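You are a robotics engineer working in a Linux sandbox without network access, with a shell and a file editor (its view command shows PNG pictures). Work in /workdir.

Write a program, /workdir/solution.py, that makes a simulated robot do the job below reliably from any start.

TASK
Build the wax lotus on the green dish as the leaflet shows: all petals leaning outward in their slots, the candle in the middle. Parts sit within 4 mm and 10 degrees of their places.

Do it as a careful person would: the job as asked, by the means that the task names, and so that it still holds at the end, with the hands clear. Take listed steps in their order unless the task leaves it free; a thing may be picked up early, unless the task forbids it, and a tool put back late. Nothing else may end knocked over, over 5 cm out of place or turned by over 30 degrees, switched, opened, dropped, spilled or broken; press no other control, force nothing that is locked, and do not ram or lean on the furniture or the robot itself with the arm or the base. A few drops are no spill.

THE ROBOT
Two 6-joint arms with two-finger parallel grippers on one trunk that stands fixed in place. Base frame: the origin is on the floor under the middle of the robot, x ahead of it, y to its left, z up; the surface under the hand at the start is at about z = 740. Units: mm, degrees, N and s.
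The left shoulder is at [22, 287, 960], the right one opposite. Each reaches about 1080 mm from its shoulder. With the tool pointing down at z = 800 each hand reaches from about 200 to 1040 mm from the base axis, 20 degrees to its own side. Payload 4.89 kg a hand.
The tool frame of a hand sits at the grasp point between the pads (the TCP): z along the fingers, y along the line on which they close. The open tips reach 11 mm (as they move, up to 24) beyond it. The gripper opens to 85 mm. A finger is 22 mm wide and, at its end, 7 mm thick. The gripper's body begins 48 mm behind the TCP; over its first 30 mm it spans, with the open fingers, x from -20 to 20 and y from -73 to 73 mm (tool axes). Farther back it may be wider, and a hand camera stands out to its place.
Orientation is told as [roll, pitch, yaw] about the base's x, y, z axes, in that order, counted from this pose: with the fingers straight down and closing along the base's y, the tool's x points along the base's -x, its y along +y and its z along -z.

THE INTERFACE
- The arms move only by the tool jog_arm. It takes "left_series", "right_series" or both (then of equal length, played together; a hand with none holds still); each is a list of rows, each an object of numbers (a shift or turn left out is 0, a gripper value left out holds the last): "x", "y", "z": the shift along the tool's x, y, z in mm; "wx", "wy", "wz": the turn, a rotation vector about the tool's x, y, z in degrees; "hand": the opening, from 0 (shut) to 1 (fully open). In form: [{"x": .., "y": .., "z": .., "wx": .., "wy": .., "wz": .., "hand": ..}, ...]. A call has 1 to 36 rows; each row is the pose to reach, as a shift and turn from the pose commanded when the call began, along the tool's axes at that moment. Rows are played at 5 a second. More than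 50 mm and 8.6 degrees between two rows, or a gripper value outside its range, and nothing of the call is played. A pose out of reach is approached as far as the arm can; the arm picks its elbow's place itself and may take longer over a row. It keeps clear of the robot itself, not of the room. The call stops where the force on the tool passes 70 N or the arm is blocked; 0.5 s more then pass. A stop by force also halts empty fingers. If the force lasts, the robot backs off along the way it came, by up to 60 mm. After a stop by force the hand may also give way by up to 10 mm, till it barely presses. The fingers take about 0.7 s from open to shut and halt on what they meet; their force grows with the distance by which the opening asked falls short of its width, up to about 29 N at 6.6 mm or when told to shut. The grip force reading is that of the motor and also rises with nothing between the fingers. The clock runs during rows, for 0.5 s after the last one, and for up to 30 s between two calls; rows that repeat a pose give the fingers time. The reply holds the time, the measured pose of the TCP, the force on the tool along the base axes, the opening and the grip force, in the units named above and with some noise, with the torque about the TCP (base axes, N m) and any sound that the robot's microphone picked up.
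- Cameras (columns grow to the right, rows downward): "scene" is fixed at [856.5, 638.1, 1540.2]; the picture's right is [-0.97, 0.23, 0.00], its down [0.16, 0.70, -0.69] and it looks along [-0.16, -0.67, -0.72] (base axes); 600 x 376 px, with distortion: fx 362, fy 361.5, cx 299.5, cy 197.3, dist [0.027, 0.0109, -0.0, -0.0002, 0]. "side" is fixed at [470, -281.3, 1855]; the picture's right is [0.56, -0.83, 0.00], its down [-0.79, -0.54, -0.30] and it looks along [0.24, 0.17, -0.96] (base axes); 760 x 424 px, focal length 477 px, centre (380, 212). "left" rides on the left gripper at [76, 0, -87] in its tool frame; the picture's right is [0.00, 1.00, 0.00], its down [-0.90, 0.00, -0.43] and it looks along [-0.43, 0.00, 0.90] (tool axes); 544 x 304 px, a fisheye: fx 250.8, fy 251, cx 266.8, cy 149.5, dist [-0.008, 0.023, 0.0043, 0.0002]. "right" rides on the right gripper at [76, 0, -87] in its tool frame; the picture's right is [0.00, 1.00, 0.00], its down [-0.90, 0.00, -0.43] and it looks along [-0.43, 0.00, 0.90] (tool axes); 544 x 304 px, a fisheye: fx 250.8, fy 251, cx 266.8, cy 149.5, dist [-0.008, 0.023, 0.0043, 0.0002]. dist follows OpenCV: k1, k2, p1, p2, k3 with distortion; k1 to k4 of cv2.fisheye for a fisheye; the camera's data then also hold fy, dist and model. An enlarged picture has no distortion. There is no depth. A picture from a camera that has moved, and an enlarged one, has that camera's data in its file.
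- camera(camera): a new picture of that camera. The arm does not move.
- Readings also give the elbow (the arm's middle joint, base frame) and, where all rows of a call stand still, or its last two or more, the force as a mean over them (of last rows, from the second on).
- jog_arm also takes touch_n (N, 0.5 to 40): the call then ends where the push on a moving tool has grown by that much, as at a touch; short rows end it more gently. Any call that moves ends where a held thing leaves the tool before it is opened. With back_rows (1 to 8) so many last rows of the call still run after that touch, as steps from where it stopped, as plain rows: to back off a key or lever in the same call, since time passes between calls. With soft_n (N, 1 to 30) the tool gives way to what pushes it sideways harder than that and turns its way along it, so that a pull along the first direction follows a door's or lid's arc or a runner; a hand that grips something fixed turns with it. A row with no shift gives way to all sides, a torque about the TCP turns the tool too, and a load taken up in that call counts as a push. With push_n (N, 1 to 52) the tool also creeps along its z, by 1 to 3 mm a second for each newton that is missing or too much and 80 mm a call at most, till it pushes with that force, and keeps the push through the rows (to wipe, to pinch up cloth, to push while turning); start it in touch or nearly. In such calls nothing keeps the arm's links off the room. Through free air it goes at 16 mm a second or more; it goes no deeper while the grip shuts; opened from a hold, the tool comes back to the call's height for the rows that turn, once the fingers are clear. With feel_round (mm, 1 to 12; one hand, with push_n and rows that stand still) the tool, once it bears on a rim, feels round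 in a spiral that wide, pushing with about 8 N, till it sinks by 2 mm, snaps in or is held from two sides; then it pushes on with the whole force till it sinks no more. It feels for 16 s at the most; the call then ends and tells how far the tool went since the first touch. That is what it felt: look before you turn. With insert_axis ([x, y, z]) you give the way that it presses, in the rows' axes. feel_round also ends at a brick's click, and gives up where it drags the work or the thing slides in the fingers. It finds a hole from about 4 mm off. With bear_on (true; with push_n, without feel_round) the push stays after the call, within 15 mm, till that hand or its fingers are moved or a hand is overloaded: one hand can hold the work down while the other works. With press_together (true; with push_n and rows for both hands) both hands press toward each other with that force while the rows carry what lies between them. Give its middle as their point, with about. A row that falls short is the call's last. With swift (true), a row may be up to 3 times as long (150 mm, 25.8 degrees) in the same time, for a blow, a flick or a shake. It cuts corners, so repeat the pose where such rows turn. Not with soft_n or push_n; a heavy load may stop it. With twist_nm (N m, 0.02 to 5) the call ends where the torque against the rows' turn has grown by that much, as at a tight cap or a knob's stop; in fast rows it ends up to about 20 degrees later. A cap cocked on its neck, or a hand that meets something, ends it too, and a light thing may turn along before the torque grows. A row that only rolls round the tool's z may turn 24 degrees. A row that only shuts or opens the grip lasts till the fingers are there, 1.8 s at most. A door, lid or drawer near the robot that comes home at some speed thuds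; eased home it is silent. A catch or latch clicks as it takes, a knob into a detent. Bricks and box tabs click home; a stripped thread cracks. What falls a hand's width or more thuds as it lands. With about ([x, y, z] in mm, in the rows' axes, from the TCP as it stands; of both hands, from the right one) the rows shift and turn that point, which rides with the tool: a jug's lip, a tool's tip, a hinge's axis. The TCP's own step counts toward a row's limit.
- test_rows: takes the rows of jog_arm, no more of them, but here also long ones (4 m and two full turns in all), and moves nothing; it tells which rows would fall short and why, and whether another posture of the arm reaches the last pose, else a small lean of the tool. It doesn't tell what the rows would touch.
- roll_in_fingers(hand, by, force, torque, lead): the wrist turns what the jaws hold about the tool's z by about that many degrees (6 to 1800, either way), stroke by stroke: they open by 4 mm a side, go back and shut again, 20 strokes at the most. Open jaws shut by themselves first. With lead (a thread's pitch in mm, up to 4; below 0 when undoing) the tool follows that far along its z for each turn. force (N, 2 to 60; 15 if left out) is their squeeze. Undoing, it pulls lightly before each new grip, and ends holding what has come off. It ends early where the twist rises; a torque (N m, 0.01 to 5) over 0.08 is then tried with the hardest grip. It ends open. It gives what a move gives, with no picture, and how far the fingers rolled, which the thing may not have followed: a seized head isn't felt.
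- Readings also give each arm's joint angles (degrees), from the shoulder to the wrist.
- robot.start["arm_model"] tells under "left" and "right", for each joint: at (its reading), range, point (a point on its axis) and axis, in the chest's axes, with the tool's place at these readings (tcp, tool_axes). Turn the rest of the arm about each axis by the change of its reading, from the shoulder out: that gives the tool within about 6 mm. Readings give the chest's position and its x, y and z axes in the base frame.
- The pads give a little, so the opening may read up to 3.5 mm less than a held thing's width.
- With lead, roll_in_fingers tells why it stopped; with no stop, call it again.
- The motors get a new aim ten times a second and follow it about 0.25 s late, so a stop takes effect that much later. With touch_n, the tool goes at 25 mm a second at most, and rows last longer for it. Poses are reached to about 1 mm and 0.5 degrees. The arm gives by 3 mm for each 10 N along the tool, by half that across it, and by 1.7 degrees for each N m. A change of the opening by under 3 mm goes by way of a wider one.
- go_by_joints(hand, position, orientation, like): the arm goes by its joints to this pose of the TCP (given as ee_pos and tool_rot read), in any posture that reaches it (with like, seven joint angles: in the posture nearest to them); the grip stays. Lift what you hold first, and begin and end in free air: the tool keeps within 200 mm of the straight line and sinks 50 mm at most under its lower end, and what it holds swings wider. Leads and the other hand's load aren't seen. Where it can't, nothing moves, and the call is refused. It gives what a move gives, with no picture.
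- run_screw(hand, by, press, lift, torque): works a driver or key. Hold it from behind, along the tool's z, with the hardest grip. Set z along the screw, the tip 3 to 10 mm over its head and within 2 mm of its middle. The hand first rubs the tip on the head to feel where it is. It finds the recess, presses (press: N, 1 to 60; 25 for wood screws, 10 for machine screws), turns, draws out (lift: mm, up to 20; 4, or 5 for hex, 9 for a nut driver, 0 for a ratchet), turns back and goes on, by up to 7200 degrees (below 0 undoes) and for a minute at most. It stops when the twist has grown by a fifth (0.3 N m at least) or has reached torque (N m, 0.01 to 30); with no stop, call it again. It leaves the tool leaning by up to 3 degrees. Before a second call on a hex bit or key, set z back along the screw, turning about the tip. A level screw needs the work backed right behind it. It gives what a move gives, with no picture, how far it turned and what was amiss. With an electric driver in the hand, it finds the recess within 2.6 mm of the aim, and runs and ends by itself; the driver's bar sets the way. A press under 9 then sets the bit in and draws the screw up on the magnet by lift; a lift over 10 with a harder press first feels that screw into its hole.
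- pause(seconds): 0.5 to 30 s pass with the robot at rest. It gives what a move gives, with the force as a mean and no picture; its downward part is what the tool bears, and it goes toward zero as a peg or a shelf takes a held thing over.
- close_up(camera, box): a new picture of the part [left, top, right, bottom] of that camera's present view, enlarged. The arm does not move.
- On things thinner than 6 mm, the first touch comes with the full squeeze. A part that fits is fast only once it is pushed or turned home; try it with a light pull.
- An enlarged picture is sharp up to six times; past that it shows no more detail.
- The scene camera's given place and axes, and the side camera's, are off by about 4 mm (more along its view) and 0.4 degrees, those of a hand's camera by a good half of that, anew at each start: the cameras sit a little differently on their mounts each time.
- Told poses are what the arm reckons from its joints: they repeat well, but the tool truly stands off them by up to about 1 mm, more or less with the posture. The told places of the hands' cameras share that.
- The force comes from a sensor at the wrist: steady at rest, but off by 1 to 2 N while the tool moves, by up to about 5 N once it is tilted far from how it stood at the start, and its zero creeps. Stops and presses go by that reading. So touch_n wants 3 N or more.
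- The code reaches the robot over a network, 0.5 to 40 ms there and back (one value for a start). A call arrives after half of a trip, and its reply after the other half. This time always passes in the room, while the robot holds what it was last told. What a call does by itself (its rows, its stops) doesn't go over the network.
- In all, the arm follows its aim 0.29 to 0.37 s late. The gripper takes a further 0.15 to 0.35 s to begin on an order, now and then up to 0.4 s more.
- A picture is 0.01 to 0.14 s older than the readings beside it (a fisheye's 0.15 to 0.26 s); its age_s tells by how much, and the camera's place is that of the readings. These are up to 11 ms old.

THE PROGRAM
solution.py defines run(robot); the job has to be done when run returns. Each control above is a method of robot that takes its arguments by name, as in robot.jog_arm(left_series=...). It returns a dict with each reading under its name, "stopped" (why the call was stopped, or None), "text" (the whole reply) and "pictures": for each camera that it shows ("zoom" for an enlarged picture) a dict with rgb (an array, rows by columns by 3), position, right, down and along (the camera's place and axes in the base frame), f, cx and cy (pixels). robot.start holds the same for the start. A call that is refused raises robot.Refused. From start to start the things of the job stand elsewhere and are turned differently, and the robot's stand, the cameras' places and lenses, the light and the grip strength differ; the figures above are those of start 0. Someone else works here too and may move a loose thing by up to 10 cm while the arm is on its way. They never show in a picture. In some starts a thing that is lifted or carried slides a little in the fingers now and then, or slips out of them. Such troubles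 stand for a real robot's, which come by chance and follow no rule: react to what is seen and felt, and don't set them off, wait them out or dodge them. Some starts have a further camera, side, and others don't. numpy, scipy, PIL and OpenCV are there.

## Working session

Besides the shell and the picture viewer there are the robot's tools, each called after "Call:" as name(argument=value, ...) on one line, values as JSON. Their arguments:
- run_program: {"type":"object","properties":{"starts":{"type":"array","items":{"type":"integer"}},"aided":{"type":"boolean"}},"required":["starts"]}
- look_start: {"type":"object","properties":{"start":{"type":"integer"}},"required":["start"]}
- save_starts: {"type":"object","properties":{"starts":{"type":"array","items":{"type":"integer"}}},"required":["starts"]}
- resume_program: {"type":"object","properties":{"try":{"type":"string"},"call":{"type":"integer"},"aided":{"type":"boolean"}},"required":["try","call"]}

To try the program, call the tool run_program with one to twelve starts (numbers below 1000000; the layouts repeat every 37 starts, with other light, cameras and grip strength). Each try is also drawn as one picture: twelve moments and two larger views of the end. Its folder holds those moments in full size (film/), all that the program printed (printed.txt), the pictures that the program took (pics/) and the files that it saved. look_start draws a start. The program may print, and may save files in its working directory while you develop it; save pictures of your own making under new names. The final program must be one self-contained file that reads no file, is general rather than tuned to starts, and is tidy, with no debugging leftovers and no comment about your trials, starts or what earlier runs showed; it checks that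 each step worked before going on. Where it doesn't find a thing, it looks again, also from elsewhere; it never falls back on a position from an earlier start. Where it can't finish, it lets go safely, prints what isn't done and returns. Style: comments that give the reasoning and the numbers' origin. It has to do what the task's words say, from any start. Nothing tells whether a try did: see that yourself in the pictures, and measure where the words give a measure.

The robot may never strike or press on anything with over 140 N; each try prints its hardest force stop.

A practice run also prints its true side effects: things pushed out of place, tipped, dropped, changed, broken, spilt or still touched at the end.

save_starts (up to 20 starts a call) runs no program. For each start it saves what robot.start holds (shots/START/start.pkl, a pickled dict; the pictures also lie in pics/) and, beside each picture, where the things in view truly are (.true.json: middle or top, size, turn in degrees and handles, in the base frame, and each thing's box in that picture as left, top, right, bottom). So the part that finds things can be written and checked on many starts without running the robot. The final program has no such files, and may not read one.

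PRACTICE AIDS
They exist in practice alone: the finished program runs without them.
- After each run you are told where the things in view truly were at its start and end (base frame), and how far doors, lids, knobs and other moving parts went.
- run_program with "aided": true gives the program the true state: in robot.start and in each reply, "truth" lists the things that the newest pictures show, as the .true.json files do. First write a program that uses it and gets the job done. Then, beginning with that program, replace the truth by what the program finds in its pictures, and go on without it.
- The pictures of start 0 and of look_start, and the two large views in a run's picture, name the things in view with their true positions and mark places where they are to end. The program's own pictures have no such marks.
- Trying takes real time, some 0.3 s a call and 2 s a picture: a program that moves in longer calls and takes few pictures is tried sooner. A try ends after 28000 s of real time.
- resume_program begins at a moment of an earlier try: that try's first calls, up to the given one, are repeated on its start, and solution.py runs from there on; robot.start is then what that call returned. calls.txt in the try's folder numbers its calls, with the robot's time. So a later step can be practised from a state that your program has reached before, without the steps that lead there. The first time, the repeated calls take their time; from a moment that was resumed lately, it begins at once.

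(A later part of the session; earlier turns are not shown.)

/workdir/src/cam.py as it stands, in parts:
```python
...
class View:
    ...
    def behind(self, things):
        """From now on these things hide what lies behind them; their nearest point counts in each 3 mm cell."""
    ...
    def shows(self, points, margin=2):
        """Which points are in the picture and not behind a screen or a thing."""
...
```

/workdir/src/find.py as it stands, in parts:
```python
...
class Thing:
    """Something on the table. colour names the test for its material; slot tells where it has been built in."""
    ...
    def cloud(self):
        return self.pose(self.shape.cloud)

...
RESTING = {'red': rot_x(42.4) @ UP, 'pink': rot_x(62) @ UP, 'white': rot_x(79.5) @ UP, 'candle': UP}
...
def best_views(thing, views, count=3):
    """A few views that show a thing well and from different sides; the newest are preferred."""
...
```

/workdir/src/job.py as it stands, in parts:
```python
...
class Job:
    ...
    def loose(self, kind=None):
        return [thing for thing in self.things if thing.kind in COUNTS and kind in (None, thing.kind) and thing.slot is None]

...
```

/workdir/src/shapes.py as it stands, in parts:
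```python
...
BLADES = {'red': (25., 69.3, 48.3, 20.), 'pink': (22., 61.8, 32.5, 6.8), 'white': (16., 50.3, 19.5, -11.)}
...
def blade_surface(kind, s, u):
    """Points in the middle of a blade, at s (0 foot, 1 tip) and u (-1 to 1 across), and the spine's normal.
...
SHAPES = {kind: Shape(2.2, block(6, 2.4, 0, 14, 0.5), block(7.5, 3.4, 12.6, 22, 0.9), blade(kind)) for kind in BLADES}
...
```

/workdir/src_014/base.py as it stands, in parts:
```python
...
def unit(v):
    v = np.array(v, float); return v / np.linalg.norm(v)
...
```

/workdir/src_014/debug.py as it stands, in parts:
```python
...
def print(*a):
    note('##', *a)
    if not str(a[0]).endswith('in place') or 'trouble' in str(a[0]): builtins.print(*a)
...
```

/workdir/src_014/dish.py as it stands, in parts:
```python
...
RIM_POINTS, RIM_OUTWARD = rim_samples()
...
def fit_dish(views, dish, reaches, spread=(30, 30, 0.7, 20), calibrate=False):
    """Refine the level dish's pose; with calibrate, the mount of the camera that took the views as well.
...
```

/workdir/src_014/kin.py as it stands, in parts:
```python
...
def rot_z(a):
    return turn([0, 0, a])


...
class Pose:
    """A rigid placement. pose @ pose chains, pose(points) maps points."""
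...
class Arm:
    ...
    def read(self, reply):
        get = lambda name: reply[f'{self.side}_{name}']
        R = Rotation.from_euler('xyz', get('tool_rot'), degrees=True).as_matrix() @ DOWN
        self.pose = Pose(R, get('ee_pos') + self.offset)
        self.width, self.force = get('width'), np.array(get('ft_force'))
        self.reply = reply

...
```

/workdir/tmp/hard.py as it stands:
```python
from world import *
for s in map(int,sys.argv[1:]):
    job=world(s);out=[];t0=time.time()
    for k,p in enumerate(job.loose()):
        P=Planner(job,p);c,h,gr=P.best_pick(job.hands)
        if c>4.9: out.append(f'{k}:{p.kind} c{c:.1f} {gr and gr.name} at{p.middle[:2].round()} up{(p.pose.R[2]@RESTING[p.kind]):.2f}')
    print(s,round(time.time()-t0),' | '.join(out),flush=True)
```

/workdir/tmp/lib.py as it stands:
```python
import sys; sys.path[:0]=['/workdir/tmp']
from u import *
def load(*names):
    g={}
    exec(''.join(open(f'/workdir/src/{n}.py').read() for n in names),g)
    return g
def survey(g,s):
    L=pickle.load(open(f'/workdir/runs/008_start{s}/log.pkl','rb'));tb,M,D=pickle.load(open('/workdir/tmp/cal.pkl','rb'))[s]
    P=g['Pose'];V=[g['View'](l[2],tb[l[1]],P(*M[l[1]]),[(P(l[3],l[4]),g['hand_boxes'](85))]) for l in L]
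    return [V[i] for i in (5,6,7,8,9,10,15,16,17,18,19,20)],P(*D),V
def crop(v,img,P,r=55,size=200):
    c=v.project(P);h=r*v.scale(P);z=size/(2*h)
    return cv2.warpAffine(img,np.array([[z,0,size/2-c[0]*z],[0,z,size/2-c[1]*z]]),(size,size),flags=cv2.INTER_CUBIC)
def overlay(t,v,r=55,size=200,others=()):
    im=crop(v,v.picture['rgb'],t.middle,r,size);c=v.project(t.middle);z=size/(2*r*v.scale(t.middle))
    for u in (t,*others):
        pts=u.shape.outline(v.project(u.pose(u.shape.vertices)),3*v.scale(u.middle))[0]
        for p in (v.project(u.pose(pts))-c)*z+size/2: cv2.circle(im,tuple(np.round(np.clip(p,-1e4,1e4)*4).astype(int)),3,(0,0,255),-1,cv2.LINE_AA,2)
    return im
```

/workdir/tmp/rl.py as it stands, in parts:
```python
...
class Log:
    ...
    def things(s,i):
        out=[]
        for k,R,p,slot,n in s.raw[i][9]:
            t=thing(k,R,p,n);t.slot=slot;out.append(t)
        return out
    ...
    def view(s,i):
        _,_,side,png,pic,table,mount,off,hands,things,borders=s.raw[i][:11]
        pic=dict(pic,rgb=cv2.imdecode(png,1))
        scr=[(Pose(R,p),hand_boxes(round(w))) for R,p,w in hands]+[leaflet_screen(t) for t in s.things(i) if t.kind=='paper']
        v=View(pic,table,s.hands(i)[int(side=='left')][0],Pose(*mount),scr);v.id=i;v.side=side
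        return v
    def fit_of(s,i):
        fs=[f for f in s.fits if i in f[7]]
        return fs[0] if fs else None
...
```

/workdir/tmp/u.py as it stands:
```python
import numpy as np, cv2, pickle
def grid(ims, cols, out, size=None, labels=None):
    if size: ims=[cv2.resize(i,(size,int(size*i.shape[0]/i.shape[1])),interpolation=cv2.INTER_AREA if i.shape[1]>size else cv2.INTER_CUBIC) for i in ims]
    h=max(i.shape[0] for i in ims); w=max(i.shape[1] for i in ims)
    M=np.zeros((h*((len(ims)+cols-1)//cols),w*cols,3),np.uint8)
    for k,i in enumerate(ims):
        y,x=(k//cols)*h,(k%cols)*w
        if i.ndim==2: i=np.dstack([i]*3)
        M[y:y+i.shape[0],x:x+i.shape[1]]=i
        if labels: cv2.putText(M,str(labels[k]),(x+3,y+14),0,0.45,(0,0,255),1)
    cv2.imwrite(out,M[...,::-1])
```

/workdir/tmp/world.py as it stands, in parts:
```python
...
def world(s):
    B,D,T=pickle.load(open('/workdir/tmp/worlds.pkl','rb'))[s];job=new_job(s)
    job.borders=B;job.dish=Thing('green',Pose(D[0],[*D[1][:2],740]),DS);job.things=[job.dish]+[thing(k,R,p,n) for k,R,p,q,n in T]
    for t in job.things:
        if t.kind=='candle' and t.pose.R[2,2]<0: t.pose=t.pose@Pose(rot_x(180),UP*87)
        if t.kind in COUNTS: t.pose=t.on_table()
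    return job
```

```bash
cd /workdir; (python tmp/hard.py 0 1 3 6 7 9 > tmp/h1.txt &  python tmp/hard.py 11 14 16 17 19 > tmp/h2.txt; wait); cat tmp/h1.txt tmp/h2.txt; for s in 0 1 3 9; do echo == $s; python tmp/ep.py 014_start$s | cut -c1-200 | head -32; done
```

```text
0 6 
1 4 18:white cinf None at[ 899. -322.] up0.93
3 3 
6 4 
7 3 17:white c6.1 collar at[ 910. -263.] up1.00
9 4 9:pink c5.3 side at[ 714. -255.] up0.89 | 17:white cinf None at[ 610. -129.] up1.00
11 10 15:white c5.7 collar at[ 782. -130.] up1.00
14 5 11:pink cinf None at[ 562. -276.] up0.85 | 14:white cinf None at[ 795. -176.] up-0.85
16 4 16:white cinf None at[ 750. -303.] up1.00
17 4 3:red cinf None at[888. 248.] up0.95 | 15:white c5.2 collar at[ 860. -120.] up0.99 | 17:white c6.3 collar at[ 900. -160.] up0.93
19 4 8:pink c5.3 collar at[ 677. -433.] up0.82 | 14:white cinf None at[ 867. -436.] up1.00 | 16:white c8.5 collar at[ 922. -184.] up1.00
== 0
c97 Fr.93v31 (591,17,752) R edges 0.78 t23/20 [edges -0 w50] H.86v33 S3:0.27 H.86v34 d4.3>4.2 H.86v35 d11.4 seat.94v36 OK2
c120 Fr.96v37 (694,175,785) L edges 0.01 t3/0 [edges 1 w50] H.90v39 S5:0.00 H.16v40(11mm 10deg) !the red part is not seen in the hand
c189 Fr.94v57 (672,266,758) L edges 4.94 t15/21 [edges 0 w12] !the grasp on the red part failed
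c237 Fr.95v70 (761,330,752) L edges 1.52 t23/20 [edges 0 w50] H.95v72 S4:1.44 H.93v73 d3.9>4.9 H.89v74 d11.3 seat.91v75 OK6
c287 draw Fr.90v83
c291 draw Fr.94v85
c296 draw Fr.91v87
c301 draw Fr.97v89 Fr.92v91 (669,260,758) L collar 12.95 t23/61 [collar 0 w16] M6.47 H.98v93(2mm 13deg) [edges 0 w50] H.91v95 S7:4.75 H.84v97 d12.9 seat.94v98 OK8
c342 Fp.98v99 (584,-115,748) L edges 1.72 t21/40 [edges -0 w44] H.86v101 S5:1.51 H.78v102 d0.2 H.80v103 d11.3 seat.90v104 OK9
c526 Fw.90v147 (459,-185,745) R edges 4.10 t0/80 [edges 0 w31] H.64v149(21mm 23deg) Minf !no way to pass the white part over
c536 put5 srch0031 srch0031 Fw.92v156 (459,-155,745) R edges 4.10 t1/80 [edges -0 w31] H.68v158(18mm 19deg) M2.73 H.34v159(6mm 5deg) !the white part is not seen in the hand
c572 put5 srch0031 srch0031 Fw.91v167 (488,-95,745) R edges 4.10 t1/80 [edges -0 w32] H.62v169 M2.28 H.56v170 [tip 0 w6] H.49v172 S2:0.16 H.45v174 d3.9>4.5 H.48v175 d4.1>4.6 H.53v176 d5.2>5.3 H.51v177
c741 Fw.95v209 (459,-425,745) R edges 4.10 t0/80 [edges 1 w32] H.74v211 M1.50 H.57v212 [tip 0 w6] H.52v214 S3:0.16 H.36v216(12mm 12deg) !the white part is not seen in the hand
c819 Fc.59v232 (865,-95,786) R top 0.01 t0/0 [top 0 w22] H.71v234(7mm 3deg) S0:0.01 H.77v235 touched on the way down -9.81 d6.8>7.4 H.58v236 d1.5>1.9 H.59v237 d-1.7 H.65v238 d1.4>1.9 H.66v239 d-2.3 H.
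c862 put17 srch0001 srch0001 Fc.64v250 (521,-3,785) R top 0.00 t0/0 [top 0 w22] H.84v252(8mm 3deg) S0:0.01 H.72v253 touched on the way down -8.83 d7.7>7.7 H.70v254 d1.0>1.7 H.77v255 d-0.1 H.73v256 d-0
c925 put19 srch0001 srch0001 Fc.62v268 (520,-186,785) R top 0.01 t0/0 [top 0 w22] H.79v270(7mm 3deg) S0:0.01 H.84v271 touched on the way down -8.11 d5.9>7.2 H.68v272 d1.8>2.8 H.73v273 d-0.1 H.71v274 d
c987 put21 srch0001 srch0001 Fc.67v286 (519,-185,786) L top 0.01 t0/0 [top 1 w22] H.74v288 S0:0.00 H.74v289 d9.6>9.6 H.56v290(6mm 5deg) d-3.7 H.63v291 d15.2 seat.77v292 seat.71v293 OK20
== 1
c47 layi Fw.87v22 (858,28,746) L edges 0.58 t4/80 [edges 0 w6] !the grasp on the white part failed
c206 layi Fr.88v64 (684,114,756) L side 2.43 t10/67 [side 0 w3] put15 Fr.00v66 !the red part is not where it was
c231 srch0651 !SOUND ['heard: thud'] found {'red': 0, 'pink': 6, 'white': 5, 'candle': 1} srch1651
c430 Fp.96v127 (791,-504,748) R edges 4.42 t8/70 [edges -0 w43] H.78v129 M1.73 !STOP stopped in row 8 (right hand): the held thing left the tool; !SOUND ['heard: thud'] !stopped in row 8 (right hand):
c567 draw Fw.82v167 Fw.92v169 (850,-360,754) R collar 7.45 t15/90 [collar 0 w15] M0.59 H.77v171 [tip 1 w6] H.65v173 S3:0.12 H.51v175 d12.6 seat.73v176 OK18
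c602 draw Fw.91v177 drag [ 899.9 -322. 745.2] [40. 0. 0.] [ 0.3 -0. -0.1] dragged [40.3 -0.5 -7.2] [1. 0.4 3.8] srch0011
c618 draw Fw.87v182 drag [ 902.8 -322.2 744.8] [40. 0. 0.] [ 0.2 -0.2 0.2] dragged [40. 0.2 -7. ] [1. 0.1 3.4] srch0011
c633 draw Fw.87v187 drag [ 905.5 -322.2 745.3] [ 37.6 -13.7 0. ] [ 0.5 0.1 -1. ] dragged [ 37.5 -13.5 -8. ] [-0.7 0.3 4.9] srch0011
c648 draw Fw.89v192 drag [ 905.9 -322.9 745.5] [40. 0. 0.] [-0.1 -0.1 0.6] dragged [39.3 0.2 -6.6] [-0.1 1. 3.3] srch0011
c663 draw Fw.85v197 drag [ 907.7 -322. 744.9] [ 37.6 -13.7 0. ] [ 0.1 -0.4 -0.8] dragged [ 37.7 -13.5 -7.9] [2.4 0.5 2.1] srch0011
c678 draw Fw.85v202 drag [ 909.3 -323.1 745. ] [ 37.6 -13.7 0. ] [-0.3 -0.1 -0.4] dragged [ 37.5 -13.8 -7.7] [ 2.1 -0.3 2. ] srch0011 Fw.85v207 (911,-324,746) R edges 8.68 t10/80 [edges -0 w4] !the gr
c709 draw Fw.94v212 drag [ 893.9 -324.5 745. ] [40. 0. 0.] [-0.2 -0. -0.3] dragged [40. 0.3 -7.7] [0.1 1.5 3.3] srch0011
c724 draw Fw.90v217 drag [ 893.2 -323.8 745.1] [40. 0. 0.] [ 0.2 -0.2 -0.4] dragged [40.4 0.2 -7.9] [-0.1 0.2 3.2] srch0011
c739 draw Fw.93v222 drag [ 893.1 -323.2 745. ] [40. 0. 0.] [-0.3 0.2 -0.2] dragged [39.3 -0.2 -7.7] [0. 1.3 3. ] srch0011
c754 draw Fw.90v227 drag [ 893.3 -321.8 744.5] [40. 0. 0.] [ 0.5 -0.2 -0.1] dragged [39.8 -0.2 -7.5] [1.4 1. 3.1] srch0011
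c769 draw Fw.93v232 drag [ 896.6 -320.8 745.6] [40. 0. 0.] [ 0.3 0. -0.5] dragged [39.7 0. -7.9] [0.4 0.9 3.1] srch0011
c784 draw Fw.92v237 drag [ 896.3 -319.6 744.5] [40. 0. 0.] [0.1 0.4 0.1] dragged [39.6 -0.2 -7.1] [1.1 0.6 2.6] srch0011
c799 draw Fw.88v242 drag [ 898.2 -319.3 744.1] [40. 0. 0.] [-0.2 -0.2 0.3] dragged [40.2 -0.3 -6.8] [0.2 1.4 3.3] srch0011
c814 draw Fw.88v247 drag [ 902.6 -319. 744.2] [40. 0. 0.] [-0. -0.4 0.3] dragged [39.6 0.2 -7. ] [2.5 1.6 2.4] srch0011
c829 draw Fw.88v252 drag [ 908.1 -319.2 744.3] [ 37.6 -13.7 0. ] [0.3 0.3 0.7] dragged [ 38. -13.3 -6.7] [1.8 0.6 3. ] srch0011 Fw.84v257 (910,-320,745) R edges 11.10 t10/80 [edges -0 w5] !the grasp o
c860 draw Fw.88v262 drag [ 901.1 -317.4 744.1] [40. 0. 0.] [0.2 0.1 0.6] dragged [39.6 -0.3 -6.8] [0.4 0. 4.6] srch0011
c875 draw Fw.92v267 drag [ 902.4 -317.9 745. ] [40. 0. 0.] [ 0.2 -0.2 -0.7] dragged [39.8 -0. -7.8] [1.9 0.2 2.4] srch0011
c890 draw Fw.87v272 drag [ 908.2 -317.4 744.6] [ 37.6 -13.7 0. ] [-0.1 -0. -0.3] dragged [ 37.9 -13.6 -7.3] [0.7 0.3 2.6] srch0011 Fw.84v277 !no grasp for the white part
c916 srch0011 Fw.87v282 (911,-319,745) R edges 12.51 t10/80 [edges 0 w4] !the grasp on the white part failed
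c932 draw Fw.83v287 drag [ 903.4 -317.8 744.9] [40. 0. 0.] [-0.2 0.4 0.1] dragged [40. 0.3 -7.2] [1.5 0.2 3. ] srch0011
c947 draw Fw.85v292 drag [ 903.7 -317.8 745.3] [40. 0. 0.] [-0.6 0.2 -0.2] dragged [39.9 0. -7.4] [0.4 0.6 1.2] srch0011
c962 draw Fw.86v297 drag [ 908.2 -318.7 746.1] [ 37.6 -13.7 0. ] [ 0. -0.5 -1.6] dragged [ 37.4 -13.8 -7.4] [1. 0. 0.4] srch0011
c977 draw Fw.87v302 drag [ 910.4 -320.2 746.1] [ 37.6 -13.7 0. ] [ 0.2 0. -1.5] dragged [ 37.6 -13.8 -7.2] [ 1.1 -0.1 1.2] srch0011 Fw.89v307 (912,-322,745) R collar 9.78 t12/70 [collar 0 w16] M0.90 H
== 3
c430 Fw.91v118 (935,-406,745) R edges 4.10 t1/80 [edges 0 w32] H.81v120 M2.04 H.52v121 [tip 1 w6] H.57v123 S1:0.28 H.40v125 !the white part is not seen in the hand
c457 put5 srch0031 srch0031 Fw.90v132 (522,87,744) L edges 4.15 t0/80 [edges -0 w32] H.71v134 M2.84 H.48v135 M2.37 H.54v137 [tip -0 w6] H.65v139 S1:0.23 H.42v141 d1.1>1.2 H.49v142 d0.2 H.40v143 !the w
c518 put4 srch0031 srch0031 Fw.92v150 (526,55,745) L edges 4.11 t1/80 [edges -0 w31] H.71v152 M2.63 H.57v153 [tip -0 w6] H.57v155 S1:0.30 H.60v157 d4.4>4.5 H.51v158 d11.7 seat.60v159 OK17
c573 Fw.93v160 (522,-434,745) R edges 4.10 t1/80 [edges 0 w32] H.81v162 M1.90 H.67v163 [tip -0 w6] H.57v165 S3:0.13 H.50v167 d3.9>3.9 H.52v168 d5.4>5.5 H.54v169 d5.3>6.8 H.55v170(11mm 12deg) d3.1>3.1 
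c616 layi Fw.94v173 (916,-316,745) R edges 3.55 t7/80 [edges -0 w7] !the grasp on the white part failed
c633 draw Fw.94v178 drag [ 909.8 -317.7 744.7] [40. 0. 0.] [ 0. -0.3 0.7] dragged [39.5 0.3 -7. ] [-2.8 -0.4 2.4] srch0011
c648 draw Fw.95v183 drag [ 908.8 -318.2 745. ] [40. 0. 0.] [0.5 0.4 1. ] dragged [40. 0.6 -7.1] [-2.1 -0.7 4.7] srch0011
c663 draw Fw.94v188 drag [ 907.8 -318.1 744.6] [40. 0. 0.] [ 0.3 -0.3 0.7] dragged [40. 0.3 -7. ] [-2.7 -0.2 3.5] srch0011
c678 draw Fw.94v193 drag [ 907.7 -318.3 744.6] [40. 0. 0.] [-0. 0.1 1.3] dragged [40.1 0.5 -6.6] [-2.3 -0.3 3.1] srch0011
c693 draw Fw.88v198 drag [ 906.5 -318.8 744.4] [40. 0. 0.] [ 0.4 -0.4 0. ] dragged [40. -0.5 -7.3] [-1.7 -0.1 2.9] srch0011
c708 layi Fw.86v203 !no grasp for the white part
c719 draw Fw.93v208 drag [ 914.6 -318.6 744.7] [37.6 13.7 0. ] [ 0.2 -0.5 0.9] dragged [38.1 13.8 -6.8] [-2.4 -1.1 2.8] srch0011 Fw.96v213 (923,-314,745) R edges 5.37 t1/80 [edges 0 w32] H.84v215 M1.2
c773 put4 srch0011 srch0011 Fw.94v229 (529,35,745) R edges 4.10 t1/80 [edges 0 w32] H.81v231 M2.71 H.56v232 M1.99 H.71v234 [tip 0 w6] H.58v236 S4:0.08 H.36v238(12mm 11deg) !the white part is not seen 
c825 put5 srch0011 srch0011 Fw.93v245 (525,31,745) R edges 4.12 t1/80 [edges 0 w32] H.76v247 M2.66 H.65v248 M2.00 H.58v250 [tip 0 w6] H.52v252 S4:0.23 H.36v254 !the white part is not seen in the hand
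c880 put7 srch0011 srch0011 Fw.92v261 (527,33,744) R edges 4.11 t0/80 [edges 0 w32] H.84v263 M2.48 H.72v264 [tip -0 w6] H.54v266 S4:0.06 H.33v268(9mm 10deg) !the white part is not seen in the hand
c927 put7 srch0011 srch0011 Fw.93v275 (524,32,744) R edges 4.12 t0/80 [edges 0 w32] H.79v277 Minf !no way to pass the white part over
c957 put2 srch0011 srch0011 Fw.92v284 (522,47,745) R edges 4.14 t1/80 [edges -0 w32] H.78v286 M2.43 H.64v287 M2.15 H.62v289 [tip 0 w5] H.59v291(5mm 4deg) S4:0.22 H.38v293(11mm 10deg) !the white part i
c1064 Fc.67v310 (876,-105,785) R top 0.01 t0/0 [top 1 w22] H.83v311(9mm 4deg) S0:0.01 H.81v312 d7.9>8.1 H.72v313 d7.0>8.0 H.67v314 d4.2>5.0 H.74v315 d6.5>6.8 H.73v316 d5.2>6.9 H.76v317 d5.7>6.8 H.74v3
c1111 put15 srch0001 srch0001 Fc.65v327 (521,-134,787) L top 0.01 t0/0 [top -1 w22] H.81v329 S0:0.00 H.76v330 touched on the way down -7.32 d-7.1 H.71v331 d-2.8 H.68v332 d-0.6 H.66v333 d-1.3 H.64v334 
== 9
c93 layi Fw.95v31 !no grasp for the white part
c232 Fr.87v65 (775,418,752) L edges 1.63 t13/30 [edges -0 w50] H.96v67 S1:1.55 H.86v68 d3.2>4.8 H.83v69 d11.6 seat.80v70 OK7
c250 layi Fr.85v71 (813,106,757) L side 2.38 t7/67 [side -1 w4] put6 Fr.94v73 (472,13,752) R collar 8.55 t18/61 [collar 0 w17] M3.21 H.95v75(2mm 18deg) [edges -0 w50] H.79v77 S3:2.30 H.83v79 d1.4>1.4 
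c325 Fp.96v87 (662,-369,759) R collar 5.27 t3/60 [collar 0 w16] !STOP stopped in row 7 (right hand): the held thing left the tool; !stopped in row 7 (right hand): the held thing left 
c526 Fw.68v141 (857,-248,745) R collar 6.07 t25/80 [collar -1 w15] M0.16 !STOP stopped in row 8 (right hand): the held thing left the tool; !SOUND ['heard: thud'] !stopped in row 8 (right hand): the h
c617 Fw.88v166 (573,-413,745) R edges 4.13 t1/80 [edges -0 w31] H.70v168 M2.64 H.60v169 [tip -0 w5] H.52v171 S3:0.25 H.33v173(10mm 9deg) !the white part is not seen in the hand
c695 Fw.91v189 (440,374,744) L edges 4.10 t0/80 [edges 0 w32] H.68v191 M1.65 H.48v192 [tip 0 w6] H.59v194 S4:0.13 H.41v196 d1.9>2.0 H.47v197 d-2.5 H.46v198(14mm 16deg) d2.4>2.6 H.49v199(13mm 14deg) d1
c746 srch0011 Fw.31v207 !the white part is not where it was
c757 draw Fw.84v212 drag [709.7 -76.5 789.7] [-6.9 39.4 0. ] [ 0.2 -0.5 -4.4] dragged [ -7.3 39. -18.3] [-0.2 -0.8 4.9] srch0011
c772 draw Fw.84v217 drag [707.9 -74.9 788.1] [-6.9 39.4 0. ] [ 0.7 0. -12.1] dragged [ -7. 39.6 -13.6] [-0.6 -0.2 3.9] srch0011
c787 draw Fw.87v222 drag [705.8 -71.7 785.6] [ 20. -34.6 0. ] [ 0.2 -0.3 0.8] dragged [ 19.4 -32.1 11.8] [-3.6 7.8 4.4] srch3311
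c804 draw Fw.80v227 drag [712.1 -87.1 786.4] [ 30.6 -25.7 0. ] [ 0.2 0.2 -0.3] dragged [ 29.4 -23.3 1.2] [-5.1 5.7 4.2] srch9411
c819 draw Fw.08v232 !the white part is not where it was
c830 draw Fw.09v237 !the white part is not where it was
c841 draw Fw.09v242 !the white part is not where it was
c852 draw Fw.11v247 !the white part is not where it was
c863 draw Fw.11v252 !the white part is not where it was
c874 draw Fw.09v257 !the white part is not where it was
c885 draw Fw.09v262 !the white part is not where it was
c896 draw Fw.11v267 !the white part is not where it was
c907 draw Fw.09v272 !the white part is not where it was
c918 draw Fw.10v277 !the white part is not where it was
c929 draw Fw.17v282 !the white part is not where it was
c940 draw Fw.09v287 !the white part is not where it was
c951 draw Fw.10v292 !the white part is not where it was
c962 draw Fw.11v297 !the white part is not where it was
c973 draw Fw.13v302 !the white part is not where it was
c984 draw Fw.15v307 !the white part is not where it was
c995 draw Fw.09v312 !the white part is not where it was
c1006 draw Fw.10v317 !the white part is not where it was
c1017 draw Fw.10v322 !the white part is not where it was
c1028 draw Fw.10v327 !the white part is not where it was
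```

```bash
cd /workdir; sed -i "s/V=\[g\['View'\](l\[2\],tb\[l\[1\]\],P(\*M\[l\[1\]\])/V=[g['View'](l[2],tb[l[1]],P(l[3],l[4]),P(*M[l[1]])/" tmp/lib.py; cat > tmp/hv.py <<'E'
from world import *
CASES=[(1,18),(7,17),(9,17),(9,9),(11,15),(14,11),(14,14),(16,16),(17,3),(17,17),(19,14),(19,16)]
def plan(job,p,size=260,r=65,extra=()):
    im=np.full((size,size,3),235,np.uint8);c=p.middle;z=size/2/r
    col={'red':(220,40,60),'pink':(250,150,190),'white':(120,160,255),'candle':(230,200,40),'wood':(190,150,90),'green':(40,150,70),'paper':(150,150,150)}
    pts=[(q,np.array(col[t.kind])*(0.55+min(q[2]-740,30)/66)) for t in job.things for q in t.cloud[np.linalg.norm((t.cloud-c)[:,:2],axis=1)<r*1.4]]+list(extra)
    for q,k in sorted(pts,key=lambda a:a[0][2]): cv2.circle(im,(int(size/2-(q[1]-c[1])*z),int(size/2-(q[0]-c[0])*z)),3,tuple(map(float,k)),-1)
    return im
if __name__=='__main__':
  ims=[];labs=[]
  for s,k in CASES:
    job=world(s);p=job.loose()[k];V=survey(g,s)[0];v=best_views(p,V)[0]
    ims+=[plan(job,p),crop(v,v.picture['rgb'],p.middle,65,260)];labs+=[f'{s}:{k} {p.kind}','']
  grid(ims,6,'tmp/o.png',labels=labs)
E
python tmp/hv.py
```

```text
(no output)
```

View /workdir/tmp/o.png

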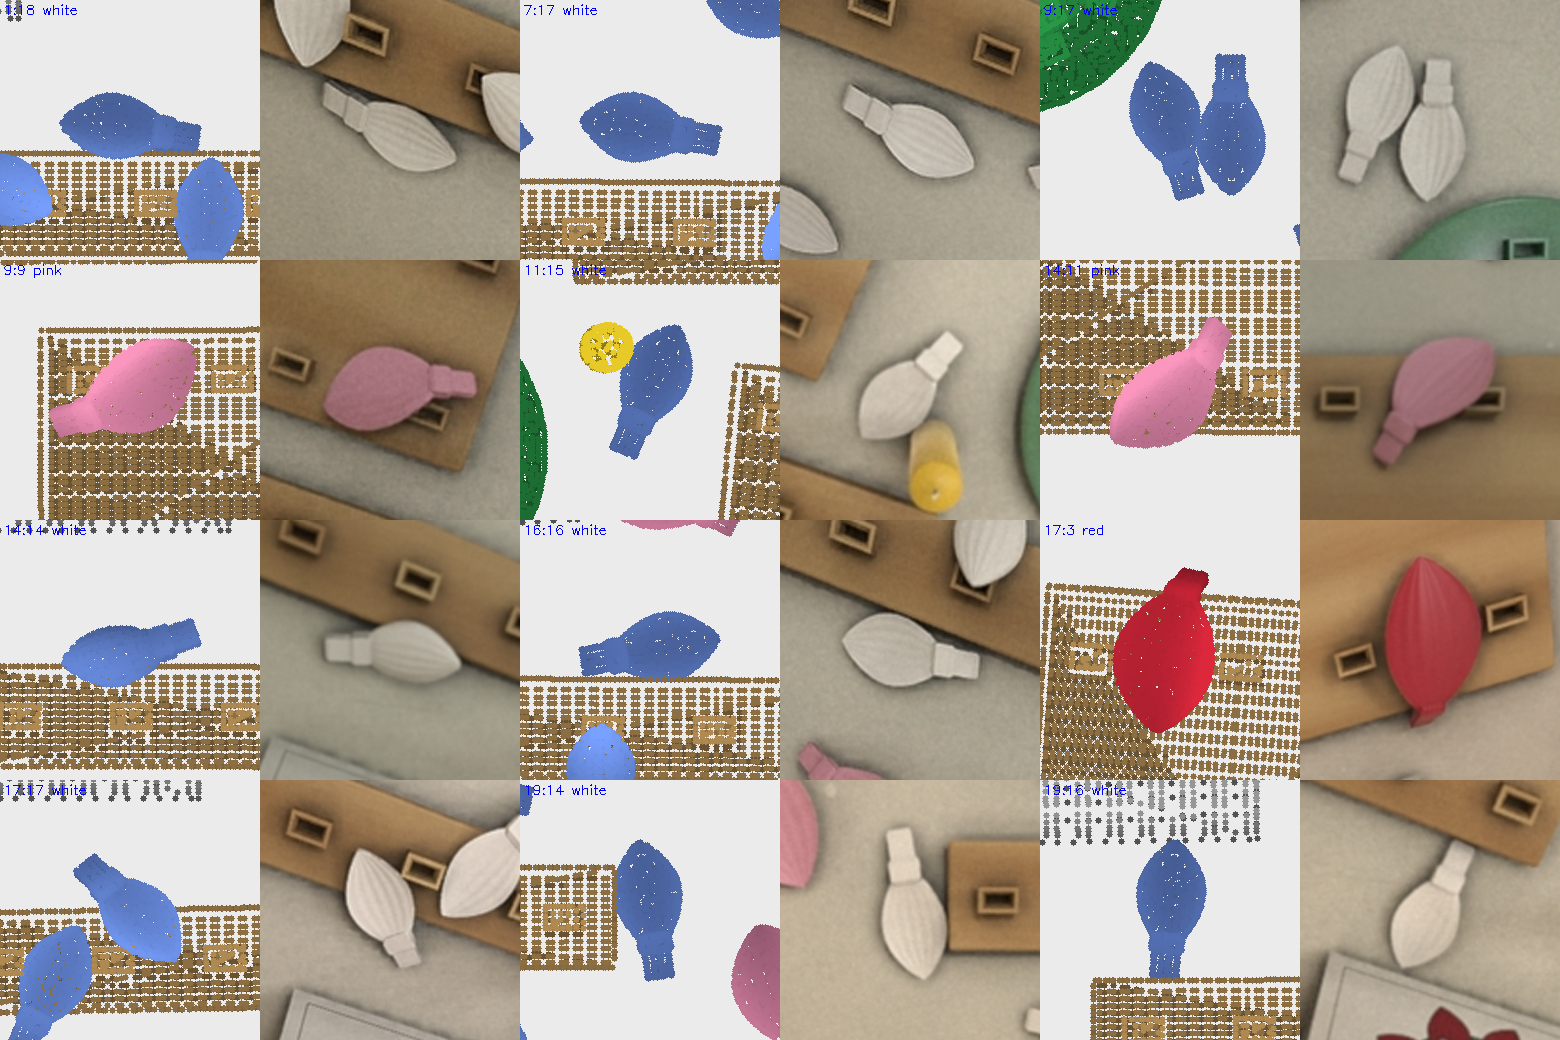

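```bash
cd /workdir; cat > tmp/dshare.py <<'E'
from rl import *
for run in sys.argv[1:]:
    L=Log(run);seen=set();out=[]
    lines=open(f'runs/{run}/log.txt').read().split('\n')
    for a,b in zip(lines,lines[1:]):
        if ' dish [' in a and ' held ' in b:
            i=int(b.split('views [')[1].split(']')[0]);T=L.things(i);built=[t for t in T if t.slot is not None]
            if len(built) in seen: continue
            seen.add(len(built));f=L.fit_of(i);v=L.view(i).behind(built+[Thing(f[2],Pose(*f[4]))]);r=[]
            for d,yaw in (((0,0,0),0),((12,0,0),0),((0,-25,0),0),((0,0,0),20),((40,30,0),10)):
                D=Pose(rot_z(yaw)@T[0].pose.R,T[0].pose.p+d)
                p,_,n=fit_dish([v],D,(4.5,3,2,1.2,.8),(3,3,.7,2));sh=v.shows(p(RIM_POINTS),4).sum();r.append(f'{n/max(sh,1):.2f}')
                if len(r)==1: r[0]+=f'({sh})'
            out.append(f'{len(built)}: '+' '.join(r))
    print(run,' | '.join(out))
E
python tmp/dshare.py 014_start0 014_start1 & python tmp/dshare.py 014_start3 014_start9; wait
```

```text
014_start0 0: 0.85(369) 0.12 0.09 0.23 0.06 | 1: 0.75(307) 0.13 0.09 0.23 0.13 | 2: 0.86(379) 0.07 0.06 0.23 0.09 | 3: 0.91(277) 0.08 0.08 0.21 0.12 | 4: 0.82(418) 0.10 0.08 0.17 0.08 | 5: 0.79(233) 0.16 0.08 0.23 0.17 | 6: 0.78(188) 0.22 0.14 0.15 0.03 | 7: 0.55(277) 0.11 0.08 0.15 0.07 | 8: 0.70(313) 0.08 0.05 0.20 0.06 | 9: 0.86(56) 0.31 0.12 0.22 0.09 | 10: 0.63(287) 0.11 0.06 0.18 0.15 | 11: 0.67(260) 0.12 0.08 0.11 0.08 | 12: 0.76(34) 0.26 0.16 0.11 0.09 | 13: 0.63(269) 0.11 0.07 0.19 0.10 | 14: 0.77(246) 0.09 0.09 0.24 0.07 | 15: 0.53(239) 0.11 0.04 0.18 0.07 | 16: 0.61(183) 0.11 0.08 0.17 0.06 | 17: 0.50(146) 0.08 0.10 0.10 0.08 | 18: 0.47(124) 0.06 0.06 0.19 0.04 | 19: 0.41(74) 0.10 0.13 0.18 0.16
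014_start1 0: 0.90(313) 0.11 0.13 0.21 0.07 | 1: 0.81(323) 0.13 0.11 0.22 0.04 | 2: 0.84(309) 0.14 0.07 0.24 0.13 | 3: 0.95(365) 0.10 0.05 0.19 0.05 | 4: 0.00(0) 0.00 0.00 0.08 0.00 | 5: 0.86(334) 0.12 0.07 0.25 0.12 | 6: 0.84(233) 0.07 0.06 0.20 0.05 | 7: 0.71(285) 0.10 0.09 0.12 0.05 | 8: 0.69(323) 0.10 0.06 0.17 0.04 | 9: 0.90(357) 0.11 0.06 0.17 0.09 | 10: 0.65(257) 0.08 0.08 0.13 0.06 | 11: 0.46(13) 0.12 0.08 0.10 0.00 | 12: 0.83(290) 0.08 0.07 0.20 0.07 | 13: 0.73(271) 0.08 0.06 0.25 0.05 | 14: 0.70(240) 0.11 0.10 0.16 0.07 | 15: 0.68(207) 0.11 0.07 0.18 0.06 | 16: 0.64(199) 0.07 0.11 0.24 0.06 | 17: 0.59(172) 0.08 0.06 0.20 0.09 | 18: 0.52(151) 0.06 0.11 0.19 0.11 | 19: 0.54(96) 0.10 0.07 0.21 0.08
014_start3 0: 0.85(294) 0.09 0.09 0.20 0.05 | 1: 0.81(307) 0.12 0.09 0.21 0.05 | 2: 0.93(319) 0.14 0.07 0.22 0.14 | 3: 0.83(165) 0.16 0.04 0.21 0.08 | 4: 0.94(345) 0.08 0.06 0.17 0.06 | 5: 0.89(346) 0.13 0.07 0.20 0.16 | 6: 0.97(29) 0.26 0.17 0.25 0.14 | 7: 0.84(229) 0.10 0.07 0.20 0.05 | 8: 0.63(291) 0.17 0.07 0.14 0.08 | 9: 0.66(282) 0.11 0.05 0.17 0.08 | 10: 0.72(298) 0.09 0.07 0.18 0.05 | 11: 0.85(303) 0.06 0.05 0.17 0.08 | 12: 0.68(257) 0.10 0.07 0.19 0.07 | 13: 0.64(225) 0.12 0.07 0.18 0.08 | 14: 0.76(249) 0.07 0.09 0.23 0.08 | 15: 0.56(227) 0.09 0.07 0.22 0.10 | 16: 0.58(186) 0.09 0.07 0.15 0.06 | 17: 0.64(152) 0.07 0.07 0.18 0.07 | 18: 0.66(62) 0.14 0.12 0.25 0.09 | 19: 0.38(80) 0.10 0.04 0.15 0.07
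014_start9 0: 0.85(318) 0.11 0.09 0.24 0.06 | 1: 0.81(365) 0.09 0.09 0.22 0.05 | 2: 0.94(292) 0.11 0.09 0.24 0.20 | 3: 0.78(205) 0.22 0.07 0.15 0.33 | 4: 0.00(0) 0.00 0.00 0.00 0.00 | 5: 0.86(240) 0.08 0.07 0.21 0.06 | 6: 0.72(194) 0.10 0.06 0.15 0.04 | 7: 0.56(296) 0.11 0.08 0.16 0.07 | 8: 0.68(293) 0.10 0.07 0.20 0.06 | 9: 0.79(334) 0.09 0.08 0.18 0.05 | 10: 0.72(281) 0.12 0.07 0.13 0.07 | 11: 0.63(209) 0.11 0.09 0.14 0.04 | 12: 0.68(257) 0.11 0.09 0.17 0.05 | 13: 0.81(258) 0.08 0.08 0.23 0.05 | 14: 0.66(239) 0.07 0.07 0.21 0.06 | 15: 0.73(216) 0.09 0.09 0.22 0.10 | 16: 0.67(173) 0.10 0.08 0.17 0.08 | 17: 0.66(131) 0.05 0.07 0.22 0.12 | 18: 0.60(146) 0.12 0.09 0.25 0.06
```

```bash
cd /workdir; cat tmp/ed.py; cat > tmp/t1.py <<'E'
from world import *
for kind in BLADES:
    V=SHAPES[kind].vertices;up=RESTING[kind];h=V@up;h-=h.min()
    tip=blade_surface(kind,1.,0.)[0];along=unit(tip-(tip@up)*up);u=V@along
    print(kind,'tip',tip,'len',np.ptp(u).round(1),'tip h',(tip@up-(V@up).min()).round(1),'tab end h',h[u<u.min()+.7].round(1),'tip h',h[u>u.max()-.7].round(1),'max h',h.max().round(1), 'h near tab',h[u<u.min()+4].round(1).tolist())
E
python tmp/t1.py
```

```text
def sub(f,a,b,n=1):
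    f='/workdir/src/'+f+'.py';s=open(f).read();assert s.count(a)>=1,(f,a);assert n==0 or s.count(a)==1,(f,a,'twice');open(f,'w').write(s.replace(a,b))
def between(f,a,b,new):
    "replace from the start of a up to (not including) b"
    f='/workdir/src/'+f+'.py';s=open(f).read();i=s.index(a);j=s.index(b,i) if b else len(s);open(f,'w').write(s[:i]+new+s[j:])
red tip [ 0.  59.3 53.9] len 82.0 tip h 1.1 tab end h [2.9 3.3 2.6 2.9 3.3 2.6] tip h [2.3 2.2 2.1 2.1 2.1 2.2 2.3] max h 20.3 h near tab [0.4, 0.0, 0.0, 2.9, 3.3, 2.6, 0.4, 0.0, 0.0, 2.9, 3.3, 2.6]
pink tip [ 0.  36.8 67.7] len 78.2 tip h 1.2 tab end h [3.8 4.2 3.6 3.8 4.2 3.6] tip h [2.4 2.3 2.2 2.2 2.2 2.3 2.4 0.5 0.3 0.2 0.2 0.2 0.3 0.5] max h 14.8 h near tab [0.4, 0.0, 0.2, 3.8, 4.2, 3.6, 0.4, 0.0, 0.2, 3.8, 4.2, 3.6]
white tip [ 0.  12.7 66.4] len 68.0 tip h 1.8 tab end h [0.4 4.2 4.7 4.1 0.4 4.2 4.7 4.1] tip h [3.1 3.  2.9 2.8 2.9 3.  3.1 1.1 1.  0.9 0.8 0.9 1.  1.1] max h 9.5 h near tab [0.5, 0.0, 0.4, 4.2, 4.7, 4.1, 0.5, 0.0, 0.4, 4.2, 4.7, 4.1]
```

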